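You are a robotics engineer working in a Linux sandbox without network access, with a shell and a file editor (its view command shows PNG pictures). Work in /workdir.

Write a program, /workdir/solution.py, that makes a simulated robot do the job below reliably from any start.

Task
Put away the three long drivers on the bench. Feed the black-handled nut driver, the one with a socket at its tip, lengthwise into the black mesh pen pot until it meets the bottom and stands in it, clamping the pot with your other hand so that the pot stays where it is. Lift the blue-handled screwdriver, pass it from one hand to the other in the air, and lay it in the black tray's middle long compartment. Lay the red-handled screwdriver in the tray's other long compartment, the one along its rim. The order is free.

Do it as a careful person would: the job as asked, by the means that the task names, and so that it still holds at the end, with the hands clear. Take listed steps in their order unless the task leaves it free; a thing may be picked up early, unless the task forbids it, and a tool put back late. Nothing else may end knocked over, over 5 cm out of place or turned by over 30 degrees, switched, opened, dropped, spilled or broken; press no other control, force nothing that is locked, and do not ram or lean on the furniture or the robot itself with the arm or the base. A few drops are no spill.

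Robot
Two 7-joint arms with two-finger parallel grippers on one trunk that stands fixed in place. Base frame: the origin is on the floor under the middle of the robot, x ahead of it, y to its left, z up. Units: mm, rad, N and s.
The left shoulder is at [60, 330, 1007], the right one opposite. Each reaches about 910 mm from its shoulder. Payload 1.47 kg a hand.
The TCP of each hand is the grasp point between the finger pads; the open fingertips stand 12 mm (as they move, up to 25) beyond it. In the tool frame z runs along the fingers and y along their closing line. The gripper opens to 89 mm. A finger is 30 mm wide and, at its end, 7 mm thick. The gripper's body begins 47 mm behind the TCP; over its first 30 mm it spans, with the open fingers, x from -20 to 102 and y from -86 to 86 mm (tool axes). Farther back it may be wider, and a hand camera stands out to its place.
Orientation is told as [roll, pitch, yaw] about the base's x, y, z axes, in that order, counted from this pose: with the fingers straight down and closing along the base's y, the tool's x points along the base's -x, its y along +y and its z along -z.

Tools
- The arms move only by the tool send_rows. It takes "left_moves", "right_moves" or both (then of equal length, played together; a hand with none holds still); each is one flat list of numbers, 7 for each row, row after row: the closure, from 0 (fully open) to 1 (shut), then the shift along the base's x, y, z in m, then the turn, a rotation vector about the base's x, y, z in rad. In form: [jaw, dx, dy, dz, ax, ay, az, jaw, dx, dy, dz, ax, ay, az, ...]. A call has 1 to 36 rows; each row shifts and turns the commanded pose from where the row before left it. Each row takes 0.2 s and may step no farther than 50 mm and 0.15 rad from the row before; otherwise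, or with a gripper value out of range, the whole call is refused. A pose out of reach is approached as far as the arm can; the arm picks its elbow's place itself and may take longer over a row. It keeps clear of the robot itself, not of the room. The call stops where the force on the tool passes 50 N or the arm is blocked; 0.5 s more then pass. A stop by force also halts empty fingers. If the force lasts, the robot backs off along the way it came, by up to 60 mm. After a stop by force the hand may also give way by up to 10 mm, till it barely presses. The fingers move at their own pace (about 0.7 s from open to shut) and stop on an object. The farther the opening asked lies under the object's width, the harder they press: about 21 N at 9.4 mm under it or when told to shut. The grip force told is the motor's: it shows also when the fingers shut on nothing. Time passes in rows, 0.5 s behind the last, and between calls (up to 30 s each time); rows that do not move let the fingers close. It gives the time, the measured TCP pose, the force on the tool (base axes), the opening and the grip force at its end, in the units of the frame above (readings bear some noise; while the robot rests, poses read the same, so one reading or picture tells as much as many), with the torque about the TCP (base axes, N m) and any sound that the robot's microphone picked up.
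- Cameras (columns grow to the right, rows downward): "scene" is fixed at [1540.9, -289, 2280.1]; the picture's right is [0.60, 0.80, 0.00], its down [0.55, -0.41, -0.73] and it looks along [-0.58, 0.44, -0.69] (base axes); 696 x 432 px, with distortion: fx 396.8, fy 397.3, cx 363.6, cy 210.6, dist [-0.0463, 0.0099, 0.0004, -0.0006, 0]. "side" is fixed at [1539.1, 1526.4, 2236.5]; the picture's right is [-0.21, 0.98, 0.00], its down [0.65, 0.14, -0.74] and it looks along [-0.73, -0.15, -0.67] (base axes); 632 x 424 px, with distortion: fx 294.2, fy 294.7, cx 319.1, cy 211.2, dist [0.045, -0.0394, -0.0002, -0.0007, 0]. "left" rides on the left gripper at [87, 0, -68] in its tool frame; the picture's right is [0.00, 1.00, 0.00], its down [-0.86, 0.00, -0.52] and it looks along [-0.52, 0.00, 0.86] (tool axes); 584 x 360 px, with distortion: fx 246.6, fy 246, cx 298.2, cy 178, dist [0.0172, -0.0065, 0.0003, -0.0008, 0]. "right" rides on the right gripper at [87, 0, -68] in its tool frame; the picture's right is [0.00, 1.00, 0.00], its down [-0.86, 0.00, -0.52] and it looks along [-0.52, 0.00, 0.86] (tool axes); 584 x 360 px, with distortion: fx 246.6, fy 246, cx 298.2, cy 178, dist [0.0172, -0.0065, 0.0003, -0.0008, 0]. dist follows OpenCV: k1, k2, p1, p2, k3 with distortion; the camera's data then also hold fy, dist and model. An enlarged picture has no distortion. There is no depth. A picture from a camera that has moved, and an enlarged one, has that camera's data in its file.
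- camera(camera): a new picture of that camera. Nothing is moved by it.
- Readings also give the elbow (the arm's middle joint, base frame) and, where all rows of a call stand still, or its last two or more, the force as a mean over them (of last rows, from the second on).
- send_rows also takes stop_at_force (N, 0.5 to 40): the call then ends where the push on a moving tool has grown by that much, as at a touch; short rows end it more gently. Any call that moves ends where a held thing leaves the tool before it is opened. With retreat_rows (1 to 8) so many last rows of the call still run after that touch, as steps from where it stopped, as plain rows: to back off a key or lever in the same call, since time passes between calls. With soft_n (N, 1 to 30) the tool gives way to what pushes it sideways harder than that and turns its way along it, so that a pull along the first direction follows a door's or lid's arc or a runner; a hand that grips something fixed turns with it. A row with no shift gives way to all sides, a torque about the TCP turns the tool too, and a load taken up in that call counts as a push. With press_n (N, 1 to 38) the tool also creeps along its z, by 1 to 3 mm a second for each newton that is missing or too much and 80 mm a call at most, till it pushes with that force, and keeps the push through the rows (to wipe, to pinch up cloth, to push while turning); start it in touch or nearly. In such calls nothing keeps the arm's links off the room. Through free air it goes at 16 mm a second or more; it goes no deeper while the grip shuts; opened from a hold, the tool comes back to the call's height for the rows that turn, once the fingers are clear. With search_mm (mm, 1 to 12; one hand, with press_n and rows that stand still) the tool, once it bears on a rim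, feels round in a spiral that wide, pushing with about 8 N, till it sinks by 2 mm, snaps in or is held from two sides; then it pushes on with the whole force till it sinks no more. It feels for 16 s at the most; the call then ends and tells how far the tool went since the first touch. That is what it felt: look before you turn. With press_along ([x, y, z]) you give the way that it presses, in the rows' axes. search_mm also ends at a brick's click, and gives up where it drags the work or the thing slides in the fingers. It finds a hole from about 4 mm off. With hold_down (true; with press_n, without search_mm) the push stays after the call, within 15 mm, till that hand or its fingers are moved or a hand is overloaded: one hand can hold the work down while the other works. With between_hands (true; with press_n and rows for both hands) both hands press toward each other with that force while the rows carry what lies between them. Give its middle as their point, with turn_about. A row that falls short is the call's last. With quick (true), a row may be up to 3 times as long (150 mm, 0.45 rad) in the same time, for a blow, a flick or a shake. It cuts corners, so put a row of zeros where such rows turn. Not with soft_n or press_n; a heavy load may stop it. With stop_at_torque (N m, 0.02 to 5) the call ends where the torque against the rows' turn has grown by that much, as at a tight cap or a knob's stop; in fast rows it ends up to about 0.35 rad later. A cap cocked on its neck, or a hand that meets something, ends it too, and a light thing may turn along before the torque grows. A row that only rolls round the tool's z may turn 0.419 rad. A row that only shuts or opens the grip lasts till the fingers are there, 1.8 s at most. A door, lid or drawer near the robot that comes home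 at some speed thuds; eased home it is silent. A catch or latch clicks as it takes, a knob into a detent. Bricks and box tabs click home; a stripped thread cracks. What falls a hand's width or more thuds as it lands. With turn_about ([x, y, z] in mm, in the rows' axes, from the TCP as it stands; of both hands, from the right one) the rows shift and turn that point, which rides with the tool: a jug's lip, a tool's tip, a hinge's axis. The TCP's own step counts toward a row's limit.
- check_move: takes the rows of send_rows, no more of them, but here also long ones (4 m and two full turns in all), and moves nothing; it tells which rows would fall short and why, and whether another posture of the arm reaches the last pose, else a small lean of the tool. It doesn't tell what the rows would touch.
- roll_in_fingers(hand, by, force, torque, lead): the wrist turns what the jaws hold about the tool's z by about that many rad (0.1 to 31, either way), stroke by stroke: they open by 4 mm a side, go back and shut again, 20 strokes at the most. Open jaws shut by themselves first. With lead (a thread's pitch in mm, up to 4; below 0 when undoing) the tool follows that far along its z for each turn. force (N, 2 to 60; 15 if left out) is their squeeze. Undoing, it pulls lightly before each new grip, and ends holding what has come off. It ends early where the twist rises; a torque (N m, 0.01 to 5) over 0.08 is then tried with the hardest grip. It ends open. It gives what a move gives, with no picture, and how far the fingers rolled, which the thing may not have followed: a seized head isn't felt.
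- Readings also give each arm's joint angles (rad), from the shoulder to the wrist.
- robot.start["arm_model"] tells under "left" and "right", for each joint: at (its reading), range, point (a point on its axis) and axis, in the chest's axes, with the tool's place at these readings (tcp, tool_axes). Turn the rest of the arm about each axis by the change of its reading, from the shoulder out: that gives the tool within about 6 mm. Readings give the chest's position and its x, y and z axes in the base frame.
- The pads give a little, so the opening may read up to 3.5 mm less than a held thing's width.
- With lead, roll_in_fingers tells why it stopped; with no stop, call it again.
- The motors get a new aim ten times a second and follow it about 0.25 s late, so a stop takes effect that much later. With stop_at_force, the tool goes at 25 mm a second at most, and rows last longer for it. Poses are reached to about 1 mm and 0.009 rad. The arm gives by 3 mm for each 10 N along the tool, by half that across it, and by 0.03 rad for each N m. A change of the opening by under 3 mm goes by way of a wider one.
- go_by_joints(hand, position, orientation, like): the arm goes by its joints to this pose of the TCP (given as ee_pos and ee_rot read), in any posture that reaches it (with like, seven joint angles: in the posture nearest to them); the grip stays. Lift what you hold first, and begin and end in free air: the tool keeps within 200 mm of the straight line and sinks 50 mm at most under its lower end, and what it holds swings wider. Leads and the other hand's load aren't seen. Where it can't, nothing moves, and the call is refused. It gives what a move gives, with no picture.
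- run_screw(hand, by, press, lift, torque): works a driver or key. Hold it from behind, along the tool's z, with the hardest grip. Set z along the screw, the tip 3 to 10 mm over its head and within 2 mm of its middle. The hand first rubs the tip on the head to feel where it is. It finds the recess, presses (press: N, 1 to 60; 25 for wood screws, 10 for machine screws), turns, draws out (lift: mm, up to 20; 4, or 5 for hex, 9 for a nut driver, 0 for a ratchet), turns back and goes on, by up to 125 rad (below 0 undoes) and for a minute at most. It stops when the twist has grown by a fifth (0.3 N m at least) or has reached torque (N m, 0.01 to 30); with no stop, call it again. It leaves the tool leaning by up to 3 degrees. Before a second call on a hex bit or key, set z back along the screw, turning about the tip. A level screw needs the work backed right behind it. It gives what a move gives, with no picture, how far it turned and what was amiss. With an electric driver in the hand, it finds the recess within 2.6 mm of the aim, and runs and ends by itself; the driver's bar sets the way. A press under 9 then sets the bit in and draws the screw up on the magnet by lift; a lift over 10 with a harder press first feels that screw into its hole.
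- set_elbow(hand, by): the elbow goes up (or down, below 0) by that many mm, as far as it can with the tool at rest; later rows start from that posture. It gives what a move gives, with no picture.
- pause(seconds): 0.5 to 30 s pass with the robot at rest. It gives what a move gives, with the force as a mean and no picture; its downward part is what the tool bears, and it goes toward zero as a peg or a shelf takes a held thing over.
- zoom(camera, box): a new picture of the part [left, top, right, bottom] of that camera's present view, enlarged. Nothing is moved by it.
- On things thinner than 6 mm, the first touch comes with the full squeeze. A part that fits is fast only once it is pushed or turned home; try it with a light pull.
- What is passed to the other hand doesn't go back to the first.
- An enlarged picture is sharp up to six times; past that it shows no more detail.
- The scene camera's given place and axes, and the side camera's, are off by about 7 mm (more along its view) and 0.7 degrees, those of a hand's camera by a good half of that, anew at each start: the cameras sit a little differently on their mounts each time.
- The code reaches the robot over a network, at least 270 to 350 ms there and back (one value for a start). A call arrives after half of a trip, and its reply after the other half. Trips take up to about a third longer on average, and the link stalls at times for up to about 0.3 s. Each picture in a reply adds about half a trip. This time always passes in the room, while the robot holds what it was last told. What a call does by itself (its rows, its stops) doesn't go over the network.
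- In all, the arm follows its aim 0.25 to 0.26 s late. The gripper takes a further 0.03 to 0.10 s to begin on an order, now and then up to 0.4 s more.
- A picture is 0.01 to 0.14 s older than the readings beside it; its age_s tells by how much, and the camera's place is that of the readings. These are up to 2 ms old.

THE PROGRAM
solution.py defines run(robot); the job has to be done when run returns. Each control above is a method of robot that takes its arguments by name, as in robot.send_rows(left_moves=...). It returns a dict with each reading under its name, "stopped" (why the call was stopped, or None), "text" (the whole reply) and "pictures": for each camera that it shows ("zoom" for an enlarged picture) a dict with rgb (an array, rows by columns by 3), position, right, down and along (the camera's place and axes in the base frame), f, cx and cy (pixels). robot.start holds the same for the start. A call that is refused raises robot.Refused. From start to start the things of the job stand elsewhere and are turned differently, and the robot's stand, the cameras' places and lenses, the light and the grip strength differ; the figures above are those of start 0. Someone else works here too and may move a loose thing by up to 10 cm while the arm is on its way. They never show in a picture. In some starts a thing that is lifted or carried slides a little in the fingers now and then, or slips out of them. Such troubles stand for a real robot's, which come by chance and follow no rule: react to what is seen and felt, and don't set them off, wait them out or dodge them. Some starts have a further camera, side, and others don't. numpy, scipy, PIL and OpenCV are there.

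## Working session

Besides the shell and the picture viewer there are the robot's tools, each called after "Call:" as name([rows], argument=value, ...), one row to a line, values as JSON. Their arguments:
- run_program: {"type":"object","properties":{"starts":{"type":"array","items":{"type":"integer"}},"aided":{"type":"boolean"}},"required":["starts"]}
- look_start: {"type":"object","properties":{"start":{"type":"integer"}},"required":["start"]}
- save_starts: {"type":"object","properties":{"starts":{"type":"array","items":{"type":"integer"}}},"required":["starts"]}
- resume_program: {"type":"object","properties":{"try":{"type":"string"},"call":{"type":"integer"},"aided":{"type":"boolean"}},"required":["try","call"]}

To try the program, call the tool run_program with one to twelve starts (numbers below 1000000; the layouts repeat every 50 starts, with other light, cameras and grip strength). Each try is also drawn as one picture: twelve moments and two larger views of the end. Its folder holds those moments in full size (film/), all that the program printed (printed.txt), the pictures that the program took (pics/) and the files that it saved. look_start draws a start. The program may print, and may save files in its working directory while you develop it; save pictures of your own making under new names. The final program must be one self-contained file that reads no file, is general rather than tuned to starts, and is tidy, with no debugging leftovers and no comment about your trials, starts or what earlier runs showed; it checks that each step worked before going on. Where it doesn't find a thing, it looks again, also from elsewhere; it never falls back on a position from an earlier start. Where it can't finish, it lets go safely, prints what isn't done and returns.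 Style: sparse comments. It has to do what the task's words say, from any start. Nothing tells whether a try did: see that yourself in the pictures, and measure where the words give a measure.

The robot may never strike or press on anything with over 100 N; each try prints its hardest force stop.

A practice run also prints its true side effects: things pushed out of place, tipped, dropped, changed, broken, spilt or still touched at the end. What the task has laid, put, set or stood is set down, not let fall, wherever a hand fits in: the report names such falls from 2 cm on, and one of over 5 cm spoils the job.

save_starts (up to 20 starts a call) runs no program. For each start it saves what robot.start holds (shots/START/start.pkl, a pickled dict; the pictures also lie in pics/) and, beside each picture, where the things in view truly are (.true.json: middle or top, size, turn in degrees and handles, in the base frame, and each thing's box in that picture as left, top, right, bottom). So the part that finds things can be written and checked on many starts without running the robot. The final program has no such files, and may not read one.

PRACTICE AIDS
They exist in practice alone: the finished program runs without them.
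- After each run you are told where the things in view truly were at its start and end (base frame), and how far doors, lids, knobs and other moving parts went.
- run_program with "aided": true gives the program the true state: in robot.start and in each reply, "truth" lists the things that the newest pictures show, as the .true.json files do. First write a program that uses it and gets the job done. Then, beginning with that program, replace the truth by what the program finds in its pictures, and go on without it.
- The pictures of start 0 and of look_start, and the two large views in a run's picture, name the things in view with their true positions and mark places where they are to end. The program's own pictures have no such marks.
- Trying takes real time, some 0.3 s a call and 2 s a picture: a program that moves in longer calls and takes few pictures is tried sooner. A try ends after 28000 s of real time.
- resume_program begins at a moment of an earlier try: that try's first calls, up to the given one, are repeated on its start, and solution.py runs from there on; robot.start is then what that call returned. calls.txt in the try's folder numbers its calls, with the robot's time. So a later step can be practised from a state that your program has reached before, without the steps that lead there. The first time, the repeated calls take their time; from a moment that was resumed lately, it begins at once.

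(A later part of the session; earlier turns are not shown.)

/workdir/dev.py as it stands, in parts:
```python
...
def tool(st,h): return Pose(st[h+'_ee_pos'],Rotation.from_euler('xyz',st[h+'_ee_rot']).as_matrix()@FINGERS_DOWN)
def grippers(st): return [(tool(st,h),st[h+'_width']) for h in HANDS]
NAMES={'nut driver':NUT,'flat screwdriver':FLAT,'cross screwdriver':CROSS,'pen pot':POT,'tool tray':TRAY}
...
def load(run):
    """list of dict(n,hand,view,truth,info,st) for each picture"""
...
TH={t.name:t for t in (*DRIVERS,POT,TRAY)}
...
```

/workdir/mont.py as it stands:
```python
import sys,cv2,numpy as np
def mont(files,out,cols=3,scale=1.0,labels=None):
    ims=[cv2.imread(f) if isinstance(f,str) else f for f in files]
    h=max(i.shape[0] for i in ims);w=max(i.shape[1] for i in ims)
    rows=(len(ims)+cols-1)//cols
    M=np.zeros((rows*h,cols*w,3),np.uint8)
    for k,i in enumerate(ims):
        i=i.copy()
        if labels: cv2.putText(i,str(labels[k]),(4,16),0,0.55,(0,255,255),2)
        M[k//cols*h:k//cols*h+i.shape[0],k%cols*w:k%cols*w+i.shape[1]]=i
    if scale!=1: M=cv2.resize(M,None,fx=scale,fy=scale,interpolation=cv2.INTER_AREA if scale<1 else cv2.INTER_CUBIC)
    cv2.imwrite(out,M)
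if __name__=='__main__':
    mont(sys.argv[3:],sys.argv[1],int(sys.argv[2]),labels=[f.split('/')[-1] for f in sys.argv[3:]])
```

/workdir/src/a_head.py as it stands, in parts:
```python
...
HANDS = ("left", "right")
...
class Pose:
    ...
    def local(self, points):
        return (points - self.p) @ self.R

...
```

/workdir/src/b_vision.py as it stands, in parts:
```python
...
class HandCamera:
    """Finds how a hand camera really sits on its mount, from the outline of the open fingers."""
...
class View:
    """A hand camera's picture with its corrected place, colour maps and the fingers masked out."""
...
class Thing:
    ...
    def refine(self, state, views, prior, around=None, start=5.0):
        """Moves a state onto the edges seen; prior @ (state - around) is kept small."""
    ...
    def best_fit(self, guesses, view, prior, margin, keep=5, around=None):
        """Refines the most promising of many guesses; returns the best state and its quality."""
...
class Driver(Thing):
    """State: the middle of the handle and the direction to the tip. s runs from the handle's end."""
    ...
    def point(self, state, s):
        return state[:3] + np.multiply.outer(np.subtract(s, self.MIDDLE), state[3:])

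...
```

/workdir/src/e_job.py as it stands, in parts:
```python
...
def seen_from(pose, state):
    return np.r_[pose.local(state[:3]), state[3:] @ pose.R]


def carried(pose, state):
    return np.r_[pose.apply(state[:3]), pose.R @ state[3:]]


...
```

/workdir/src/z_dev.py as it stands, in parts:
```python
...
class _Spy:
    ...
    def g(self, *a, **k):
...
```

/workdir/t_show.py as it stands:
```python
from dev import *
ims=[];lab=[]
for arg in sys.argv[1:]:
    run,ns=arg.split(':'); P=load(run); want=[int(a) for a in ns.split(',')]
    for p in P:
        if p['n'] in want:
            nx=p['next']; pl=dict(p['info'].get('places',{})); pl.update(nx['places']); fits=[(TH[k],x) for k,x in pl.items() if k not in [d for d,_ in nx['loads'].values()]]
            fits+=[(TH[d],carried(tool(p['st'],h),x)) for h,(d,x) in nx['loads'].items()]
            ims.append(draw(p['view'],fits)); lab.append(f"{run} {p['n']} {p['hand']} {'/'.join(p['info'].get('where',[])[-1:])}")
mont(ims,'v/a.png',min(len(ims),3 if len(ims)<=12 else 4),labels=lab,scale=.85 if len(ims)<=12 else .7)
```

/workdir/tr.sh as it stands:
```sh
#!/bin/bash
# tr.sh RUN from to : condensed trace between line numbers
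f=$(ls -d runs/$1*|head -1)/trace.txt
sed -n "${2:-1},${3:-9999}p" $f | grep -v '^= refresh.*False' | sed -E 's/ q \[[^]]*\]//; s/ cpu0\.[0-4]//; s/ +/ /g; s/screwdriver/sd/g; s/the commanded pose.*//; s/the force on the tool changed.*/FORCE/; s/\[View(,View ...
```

View /workdir/v/b.png

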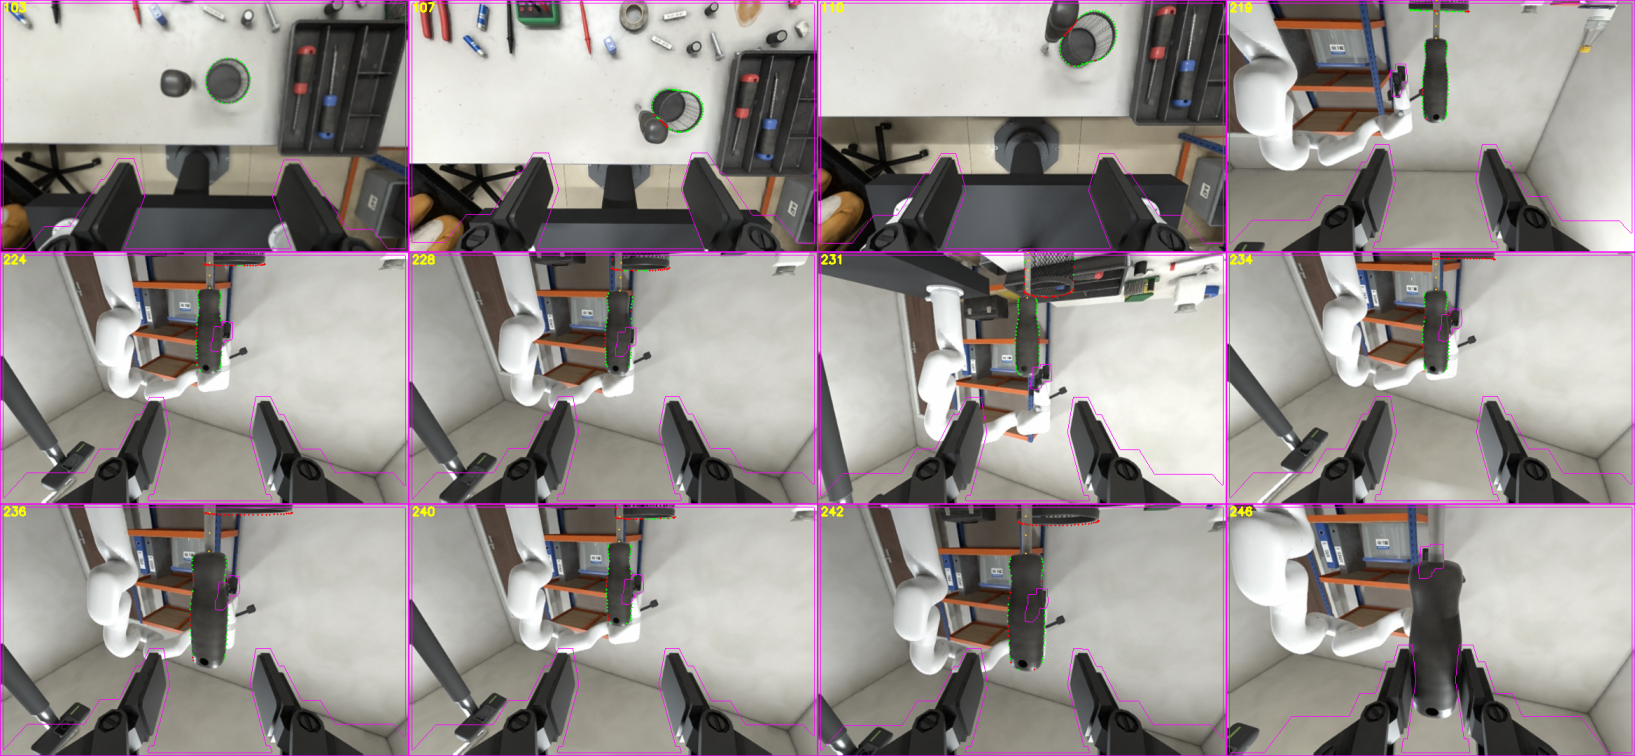

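```bash
cd /workdir && ./tr.sh 018_start23 1 400 150 | grep -B22 "> feed" | grep "check_load\|plan_pick\|camera"; python t_show.py 018_start23:85,88,98,100 015_start5:146,148; python - <<'EOF'
from dev import *
for p in load('018_start23'):
    if p['n'] in(98,100): print(p['n'],[(t['centre'],t.get('yaw')) for t in p['raw'] if t['name']=='nut driver'],tool(p['st'],'left').p,p['next']['loads'])
EOF
```

```text
 82 camera left
 84 camera left
 88 camera left
= check_load(left,) -> 4.51 [18.87 -0. 14.17 1. -0. -0.02]
 91 camera right
 93 camera right
98 [([471.0, 72.0, 994.0], 94.0)] [ 471.    86.5 1074.8] {'left': ('nut driver', array([ 7.11,  0.  , 12.9 ,  0.98,  0.  , -0.2 ]))}
100 [([471.0, -83.0, 986.0], -90.0)] [ 471.2  -54.3 1063.3] {'left': ('nut driver', array([19.95, -0.  , 14.36,  1.  , -0.  , -0.07]))}
```

View /workdir/v/a.png

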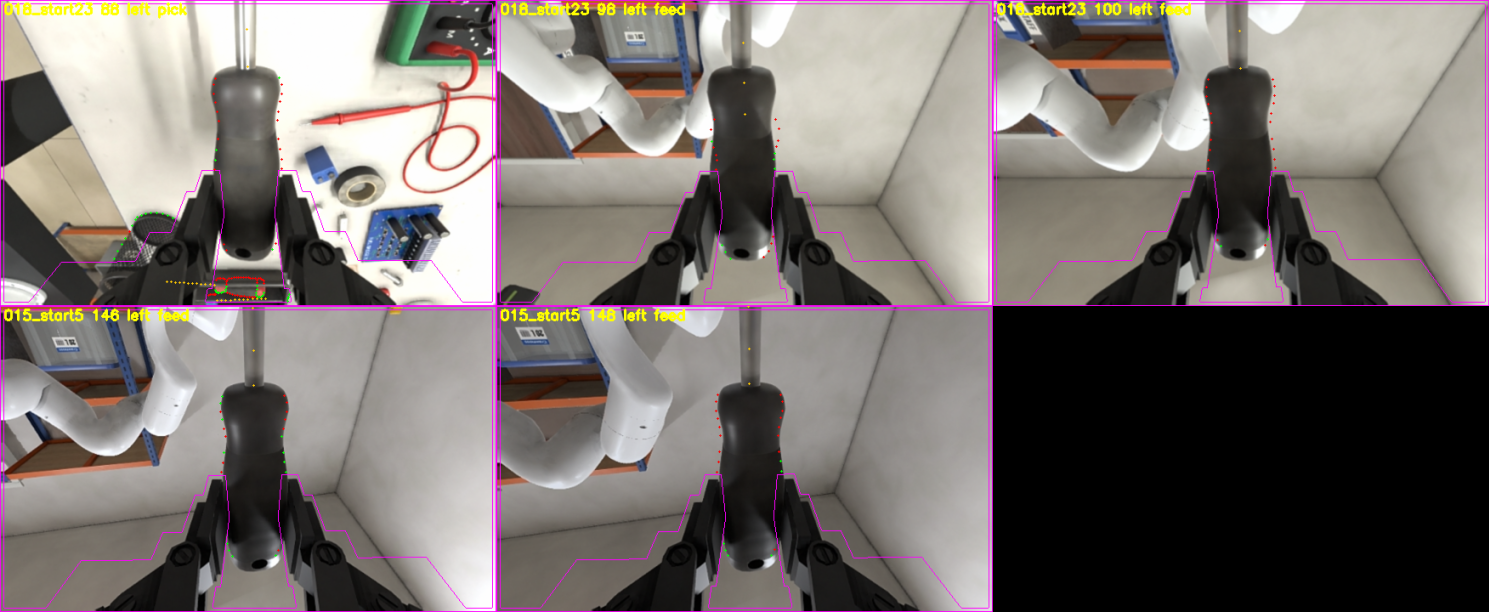

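```bash
cd /workdir && cat > holds.py <<'EOF'
from dev import *
import os
NM={v.name:k for k,v in NAMES.items()}
def holds(runs):
    """yields dict for each in-hand picture with the true in-hand centre shift"""
    out=[]
    for f in sorted(sum([glob.glob(f'/workdir/runs/{r}*/log.pkl') for r in runs],[])):
        run=os.path.basename(os.path.dirname(f))+'/'; run=run[:-1]
        L=pickle.load(open(f,'rb')); st=L[0][2]; cams={h:HandCamera(st['pictures'][h]) for h in HANDS}
        offs=[e[3]['offs'] for e in L if e[3]][-1]
        for h in HANDS: cams[h].offset=offs[h]
        lastc={}; ref={}; prev={}
        for n,(name,k,r,info) in enumerate(L):
            if name in('start','pad'): continue
            for h in HANDS:
                if h in info['loads'] and h not in ref:
                    d,x=info['loads'][h]
                    ref[h]=(x.copy(),tool(st,h).local(lastc[d]) if d in lastc else None,n)
                if h not in info['loads']: ref.pop(h,None)
            if name=='camera':
                for t in r.get('truth',[]):
                    if t['name'] in NAMES and 'centre' in t: lastc[NAMES[t['name']].name]=np.array(t['centre'],float)
                h=k['camera']
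                if h in info['loads'] and n+1<len(L):
                    d,x=info['loads'][h]; c=[t['centre'] for t in r.get('truth',[]) if t['name']==NM[d]]
                    nx=next((e[3] for e in L[n+1:] if e[0]!='camera'),info)
                    if c and ref[h][1] is not None and h in nx['loads']:
                        out.append(dict(run=run,n=n,hand=h,d=d,first=ref[h][0],n0=ref[h][2],before=x,after=nx['loads'][h][1],true=tool(st,h).local(np.array(c[0],float))-ref[h][1],pic=r['pictures'][h],cam=cams[h],gr=grippers(st),tool=tool(st,h),where=info['where'][-1]))
            else: st=r
    return out
if __name__=='__main__':
    Hs=holds(sys.argv[1:]); pickle.dump([{**h,'cam':h['cam'].offset,'gr':[(p.p,p.R,w) for p,w in h['gr']],'tool':(h['tool'].p,h['tool'].R)} for h in Hs],open('holds.pkl','wb'))
    E={}
    for h in Hs:
        d=TH[h['d']]; est=d.point(h['after'],d.length/2)-d.point(h['first'],d.length/2); e=(est-h['true'])[[0,2]]
        E.setdefault((h['d'],'neck' if abs(h['first'][0])>30 else 'barrel'),[]).append(e)
        if np.abs(h['true'][[0,2]]).max()>4 or np.abs(e).max()>6: print(h['run'],h['n'],h['d'][:4],h['where'][:6],'first',h['first'][[0,2,3,5]].round(1),'true',h['true'].round(),'est',est[[0,2]].round())
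    for k,e in E.items(): print(k,len(e),np.mean(e,0),np.std(e,0))
EOF
python holds.py 014 015 018
```

```text
014_start4 73 blue lay first [18.1 15.   1.   0. ] true [ 0. -0.  5.] est [3. 1.]
014_start4 75 blue lay first [18.1 15.   1.   0. ] true [0. 1. 5.] est [2. 2.]
014_start6 107 blue lay first [19.6 14.9  1.   0. ] true [-0.  0.  5.] est [1. 1.]
014_start6 109 blue lay first [19.6 14.9  1.   0. ] true [1. 0. 5.] est [2. 0.]
015_start7 73 nut  pick first [19.3 13.4  1.  -0. ] true [ 1.  1. -1.] est [-6. -0.]
018_start13 59 red  pick first [71.6 27.8 -1.   0. ] true [-2. -0. -9.] est [-3. -8.]
018_start13 61 red  lay first [71.6 27.8 -1.   0. ] true [-1. -1. -9.] est [-2. -6.]
018_start13 63 red  lay first [71.6 27.8 -1.   0. ] true [-1.  0. -9.] est [-3. -9.]
018_start14 56 blue hand_o first [18.3 15.2  1.  -0. ] true [-0.  1.  0.] est [ 3. -7.]
018_start23 63 blue lay first [20.6 15.2  1.  -0. ] true [ 0. -0. -1.] est [-4.  5.]
018_start23 98 nut  feed first [18.7 15.2  1.  -0. ] true [ 0. -1.  0.] est [-13. -14.]
('red screwdriver', 'neck') 86 [ 0.36 -0.88] [0.73 0.89]
('blue screwdriver', 'neck') 80 [0.33 0.04] [0.87 1.16]
('blue screwdriver', 'barrel') 101 [ 0.88 -2.84] [1.28 2.1 ]
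('nut driver', 'barrel') 79 [ 0.18 -2.98] [1.9  2.33]
('red screwdriver', 'barrel') 11 [ 1.14 -1.75] [1.34 2.37]
```

```bash
cd /workdir && cat > t_hold.py <<'EOF'
from dev import *
Hs=pickle.load(open('holds.pkl','rb'))
Hs=[h for h in Hs if abs(h['first'][0])<30 and (h['d']!='blue screwdriver' or h['n']%3==0)]
for h in Hs:
    cam=HandCamera(h['pic']); cam.offset=h['cam']; h['view']=View(h['pic'],cam,[(Pose(p,R),w) for p,R,w in h['gr']]); h['tool']=Pose(*h['tool'])
def fit(h,pr,stay):
    driver,held,tool,view=TH[h['d']],h['first'],h['tool'],h['view']
    pivot = 10 * Z
    guesses = np.array([carried(tool, np.r_[pivot + R @ (held[:3] - pivot) + [x, 0, z], R @ held[3:]])
                        for R in (turn(Y, lean) for lean in range(-40, 41, 5)) for x in range(-32, 33, 4) for z in range(-8, 13, 4)])
    prior = np.diag(pr) @ np.kron(np.eye(2), tool.R.T)
    around = carried(tool, held * [1, 0, 1, 1, 0, 1])
    state,belief=driver.best_fit(guesses, view, prior, 2.5, keep=3, around=around)
    s2=driver.refine(around,[view],prior,around,4.0); b2=driver.belief(s2,view)
    if b2+stay>belief: state,belief=s2,b2
    return seen_from(tool,state),belief
S0=Driver.STATIONS
for name,st,pr,stay in eval(sys.argv[1]):
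    Driver.STATIONS=np.r_[S0,st]; E={}
    for h in Hs:
        d=TH[h['d']]; x,b=fit(h,pr,stay)
        e=(d.point(x,d.length/2)-d.point(h['first'],d.length/2)-h['true'])[[0,2]]
        E.setdefault(h['d'][:4],[]).append(np.r_[e,b])
    print(name,{k:(np.mean(e,0).round(1).tolist(),np.std(e,0)[:2].round(1).tolist(),np.abs(e).max(0)[:2].round().tolist(),np.min(e,0)[2].round(2).item()) for k,e in E.items()})
EOF
python t_hold.py "[('base',[],[0.02,8,0.2,1,400,15],-9),('stay',[],[0.02,8,0.2,1,400,15],.1),('lat',[],[0.02,1.5,0.2,1,100,15],.1),('ends',[101.3,102.2,103],[0.02,1.5,0.2,1,100,15],.1),('endsz',[101.3,102.2,103],[0.02,1.5,1,1,100,60],.1)]"
```

```text
base {'blue': ([0.8, -2.3, 0.6], [1.6, 2.4], [5.0, 7.0], 0.43), 'nut ': ([0.2, -2.8, 0.7], [2.9, 1.9], [24.0, 7.0], 0.34), 'red ': ([0.9, -1.7, 0.8], [1.1, 2.3], [2.0, 5.0], 0.43)}
stay {'blue': ([0.8, -2.3, 0.6], [1.5, 2.3], [4.0, 6.0], 0.43), 'nut ': ([0.5, -2.7, 0.7], [0.7, 1.9], [2.0, 6.0], 0.29), 'red ': ([0.9, -1.7, 0.8], [1.2, 2.3], [2.0, 4.0], 0.43)}
lat {'blue': ([1.0, -2.8, 0.6], [0.9, 1.1], [3.0, 5.0], 0.47), 'nut ': ([0.3, -3.2, 0.7], [2.3, 1.8], [19.0, 15.0], 0.42), 'red ': ([0.3, -1.0, 0.8], [1.4, 2.3], [2.0, 4.0], 0.61)}
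ends {'blue': ([1.4, -3.3, 0.6], [0.9, 1.3], [3.0, 6.0], 0.45), 'nut ': ([0.8, -3.0, 0.7], [2.3, 1.8], [19.0, 15.0], 0.43), 'red ': ([0.5, -1.3, 0.7], [1.1, 1.5], [2.0, 4.0], 0.57)}
endsz {'blue': ([1.3, -2.7, 0.6], [0.9, 1.2], [3.0, 6.0], 0.48), 'nut ': ([1.0, -1.9, 0.7], [0.7, 0.9], [2.0, 4.0], 0.39), 'red ': ([0.3, -1.3, 0.7], [1.4, 1.2], [3.0, 3.0], 0.51)}
```

```bash
cd /workdir && cat > t_hold2.py <<'EOF'
exec(open('t_hold.py').read().split('S0=')[0])
S0=Driver.STATIONS
for name,st,pr,stay in eval(sys.argv[1]):
    Driver.STATIONS=np.r_[S0,st]; E={}; rng=np.random.default_rng(0)
    for h in Hs[::2]:
        d=TH[h['d']]; g=dict(h); R=turn(Y,rng.uniform(-15,15)); f=h['first']
        g['first']=np.r_[10*Z+R@(f[:3]-10*Z)+[rng.uniform(-12,12),0,rng.uniform(-4,4)],R@f[3:]]
        for k in (1,2):
            x,b=fit(g,pr,stay); g['first']=x
            e=(d.point(x,d.length/2)-d.point(h['first'],d.length/2)-h['true'])[[0,2]]
            E.setdefault((h['d'][:4],k),[]).append(np.r_[e,b])
    print(name,{k:(np.mean(e,0)[:2].round(1).tolist(),np.std(e,0)[:2].round(1).tolist(),np.abs(e).max(0)[:2].round().tolist()) for k,e in E.items() if k[0]!='red '})
EOF
python t_hold2.py "[('stay',[],[0.02,8,0.2,1,400,15],.1),('mid',[101.3,102.2,103],[0.02,1.5,.5,1,100,30],.1),('endsz',[101.3,102.2,103],[0.02,1.5,1,1,100,60],.1),('endsz0',[101.3,102.2,103],[0.02,1.5,1,1,100,60],.05)]" & python t_hold.py "[('mid',[101.3,102.2,103],[0.02,1.5,.5,1,100,30],.1),('mid',[101.3,102.2,103],[0.02,3,.7,1,200,35],.1)]"; wait
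```

```text
mid {'blue': ([1.4, -3.2, 0.7], [0.9, 1.3], [3.0, 6.0], 0.47), 'nut ': ([1.0, -2.6, 0.7], [0.7, 1.2], [2.0, 5.0], 0.37), 'red ': ([0.4, -1.4, 0.7], [1.2, 1.4], [2.0, 3.0], 0.52)}
mid {'blue': ([1.3, -3.1, 0.6], [0.9, 1.3], [3.0, 6.0], 0.48), 'nut ': ([1.0, -2.5, 0.7], [0.7, 1.1], [2.0, 5.0], 0.42), 'red ': ([0.4, -1.3, 0.7], [1.3, 1.3], [2.0, 3.0], 0.49)}
stay {('blue', 1): ([1.0, -2.8], [1.3, 2.0], [3.0, 7.0]), ('blue', 2): ([0.5, -1.7], [2.0, 3.1], [4.0, 6.0]), ('nut ', 1): ([0.2, -3.0], [1.9, 2.7], [11.0, 14.0]), ('nut ', 2): ([-0.0, -3.4], [2.5, 3.2], [11.0, 19.0])}
mid {('blue', 1): ([1.4, -3.3], [0.9, 1.3], [3.0, 6.0]), ('blue', 2): ([1.4, -3.3], [1.0, 1.4], [3.0, 6.0]), ('nut ', 1): ([0.9, -2.5], [0.7, 3.0], [2.0, 9.0]), ('nut ', 2): ([1.0, -2.9], [0.7, 1.5], [2.0, 6.0])}
endsz {('blue', 1): ([1.1, -1.7], [1.1, 10.1], [3.0, 21.0]), ('blue', 2): ([1.1, -1.0], [1.0, 7.5], [3.0, 19.0]), ('nut ', 1): ([0.1, -1.4], [3.2, 9.1], [19.0, 19.0]), ('nut ', 2): ([0.2, -1.4], [3.3, 7.1], [20.0, 17.0])}
endsz0 {('blue', 1): ([1.1, -1.7], [1.1, 10.1], [3.0, 21.0]), ('blue', 2): ([1.1, -1.0], [1.0, 7.5], [3.0, 19.0]), ('nut ', 1): ([-0.4, -1.5], [4.5, 9.3], [20.0, 19.0]), ('nut ', 2): ([-0.3, -1.6], [4.6, 7.5], [20.0, 18.0])}
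```

```bash
cd /workdir; ls; wc -l src/*; cat build.sh; cat src/a_head.py
```

```text
__pycache__
b1.txt
ba.pkl
ba.py
ba2.py
base.py
body.txt
build.sh
cam.py
dev.py
e1.py
e2.py
e3.py
e4.py
e5.py
e6.py
e7.py
fing.py
fing2.py
holds.pkl
holds.py
kin.py
lines.npy
meas.py
meas2.py
mont.py
pics
resume.py
runs
shots
solution.py
src
start0
sub.py
t_align.py
t_col.py
t_find.py
t_hold.py
t_hold2.py
t_intray.py
t_land.py
t_load.py
t_moves.py
t_mv.py
t_path.py
t_plan.py
t_plan2.py
t_prof.py
t_shape.py
t_show.py
t_slip.py
t_tray.py
t_x.py
tab.py
tr.sh
v
x_collect.py
   95 src/a_head.py
  509 src/b_vision.py
  183 src/c_arms.py
  247 src/d_space.py
  495 src/e_job.py
   63 src/z_dev.py
 1592 total
#!/bin/bash
cd /workdir
if [ "$1" = final ]; then cat src/[a-y]_*.py > solution.py; else cat src/*.py > solution.py; fi
python -m py_compile solution.py && wc -l solution.py
"""Puts the two screwdrivers into the tray and the nut driver into the pen pot. Units: mm, rad, N."""
from contextlib import suppress
from itertools import islice, product

import cv2
import numpy as np
from scipy.linalg import null_space
from scipy.spatial.distance import cdist
from scipy.spatial.transform import Rotation

X, Y, Z = np.eye(3)
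HANDS = ("left", "right")
OTHER = {"left": "right", "right": "left"}
SIDE = {"left": 1, "right": -1}
FINGERS_DOWN = np.diag([-1.0, 1.0, -1.0])
FULL_OPEN = 88.9
BENCH_GUESS = 750.0


class Failed(Exception):
    """A step did not work. It is tried again; cost is how much patience that takes."""
    cost = 2


class Refused(Failed):
    """The robot did not take a call."""


class Slipped(Failed):
    """A driver has left the fingers."""
    cost = 1


class NoWay(Failed):
    """A thing was not found, or no grip for it."""
    cost = 6


class Lost(Failed):
    """A thing is not where it was last seen."""

    def __init__(self, thing):
        super().__init__(f"the {thing.name} is not where it was")
        self.thing = thing


def unit(v):
    return v / np.maximum(np.linalg.norm(v, axis=-1, keepdims=True), 1e-9)


def across(v, axis):
    """The direction of v's part at right angles to axis."""
    return unit(v - np.sum(v * axis, -1, keepdims=True) * axis)


def turn(axis, degrees):
    return Rotation.from_rotvec(np.radians(degrees) * axis).as_matrix()


def heading(angle):
    return np.stack([np.cos(angle), np.sin(angle), np.zeros_like(angle)], -1)


def ramp(value, low, high):
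    return np.clip((value - low) / (high - low), 0, 1)


def mean_where(values, where, empty=0.0):
    count = where.sum(-1)
    return np.where(count > 0, (values * where).sum(-1) / np.maximum(count, 1), empty)


def fingertip(width):
    """How far the fingertips stand beyond the TCP at this opening."""
    return np.sqrt(55.0 ** 2 - (width / 2 - 8.5) ** 2) - 29.8


class Pose:
    def __init__(self, p, R):
        self.p, self.R = np.asarray(p, float), np.asarray(R, float)

    def apply(self, points):
        return points @ self.R.T + self.p

    def local(self, points):
        return (points - self.p) @ self.R

    def shifted(self, by):
        return Pose(self.p + by, self.R)

    def back(self, by):
        return self.shifted(-by * self.R[:, 2])

    def turned(self, R, about):
        return Pose(about + R @ (self.p - about), R @ self.R)
```

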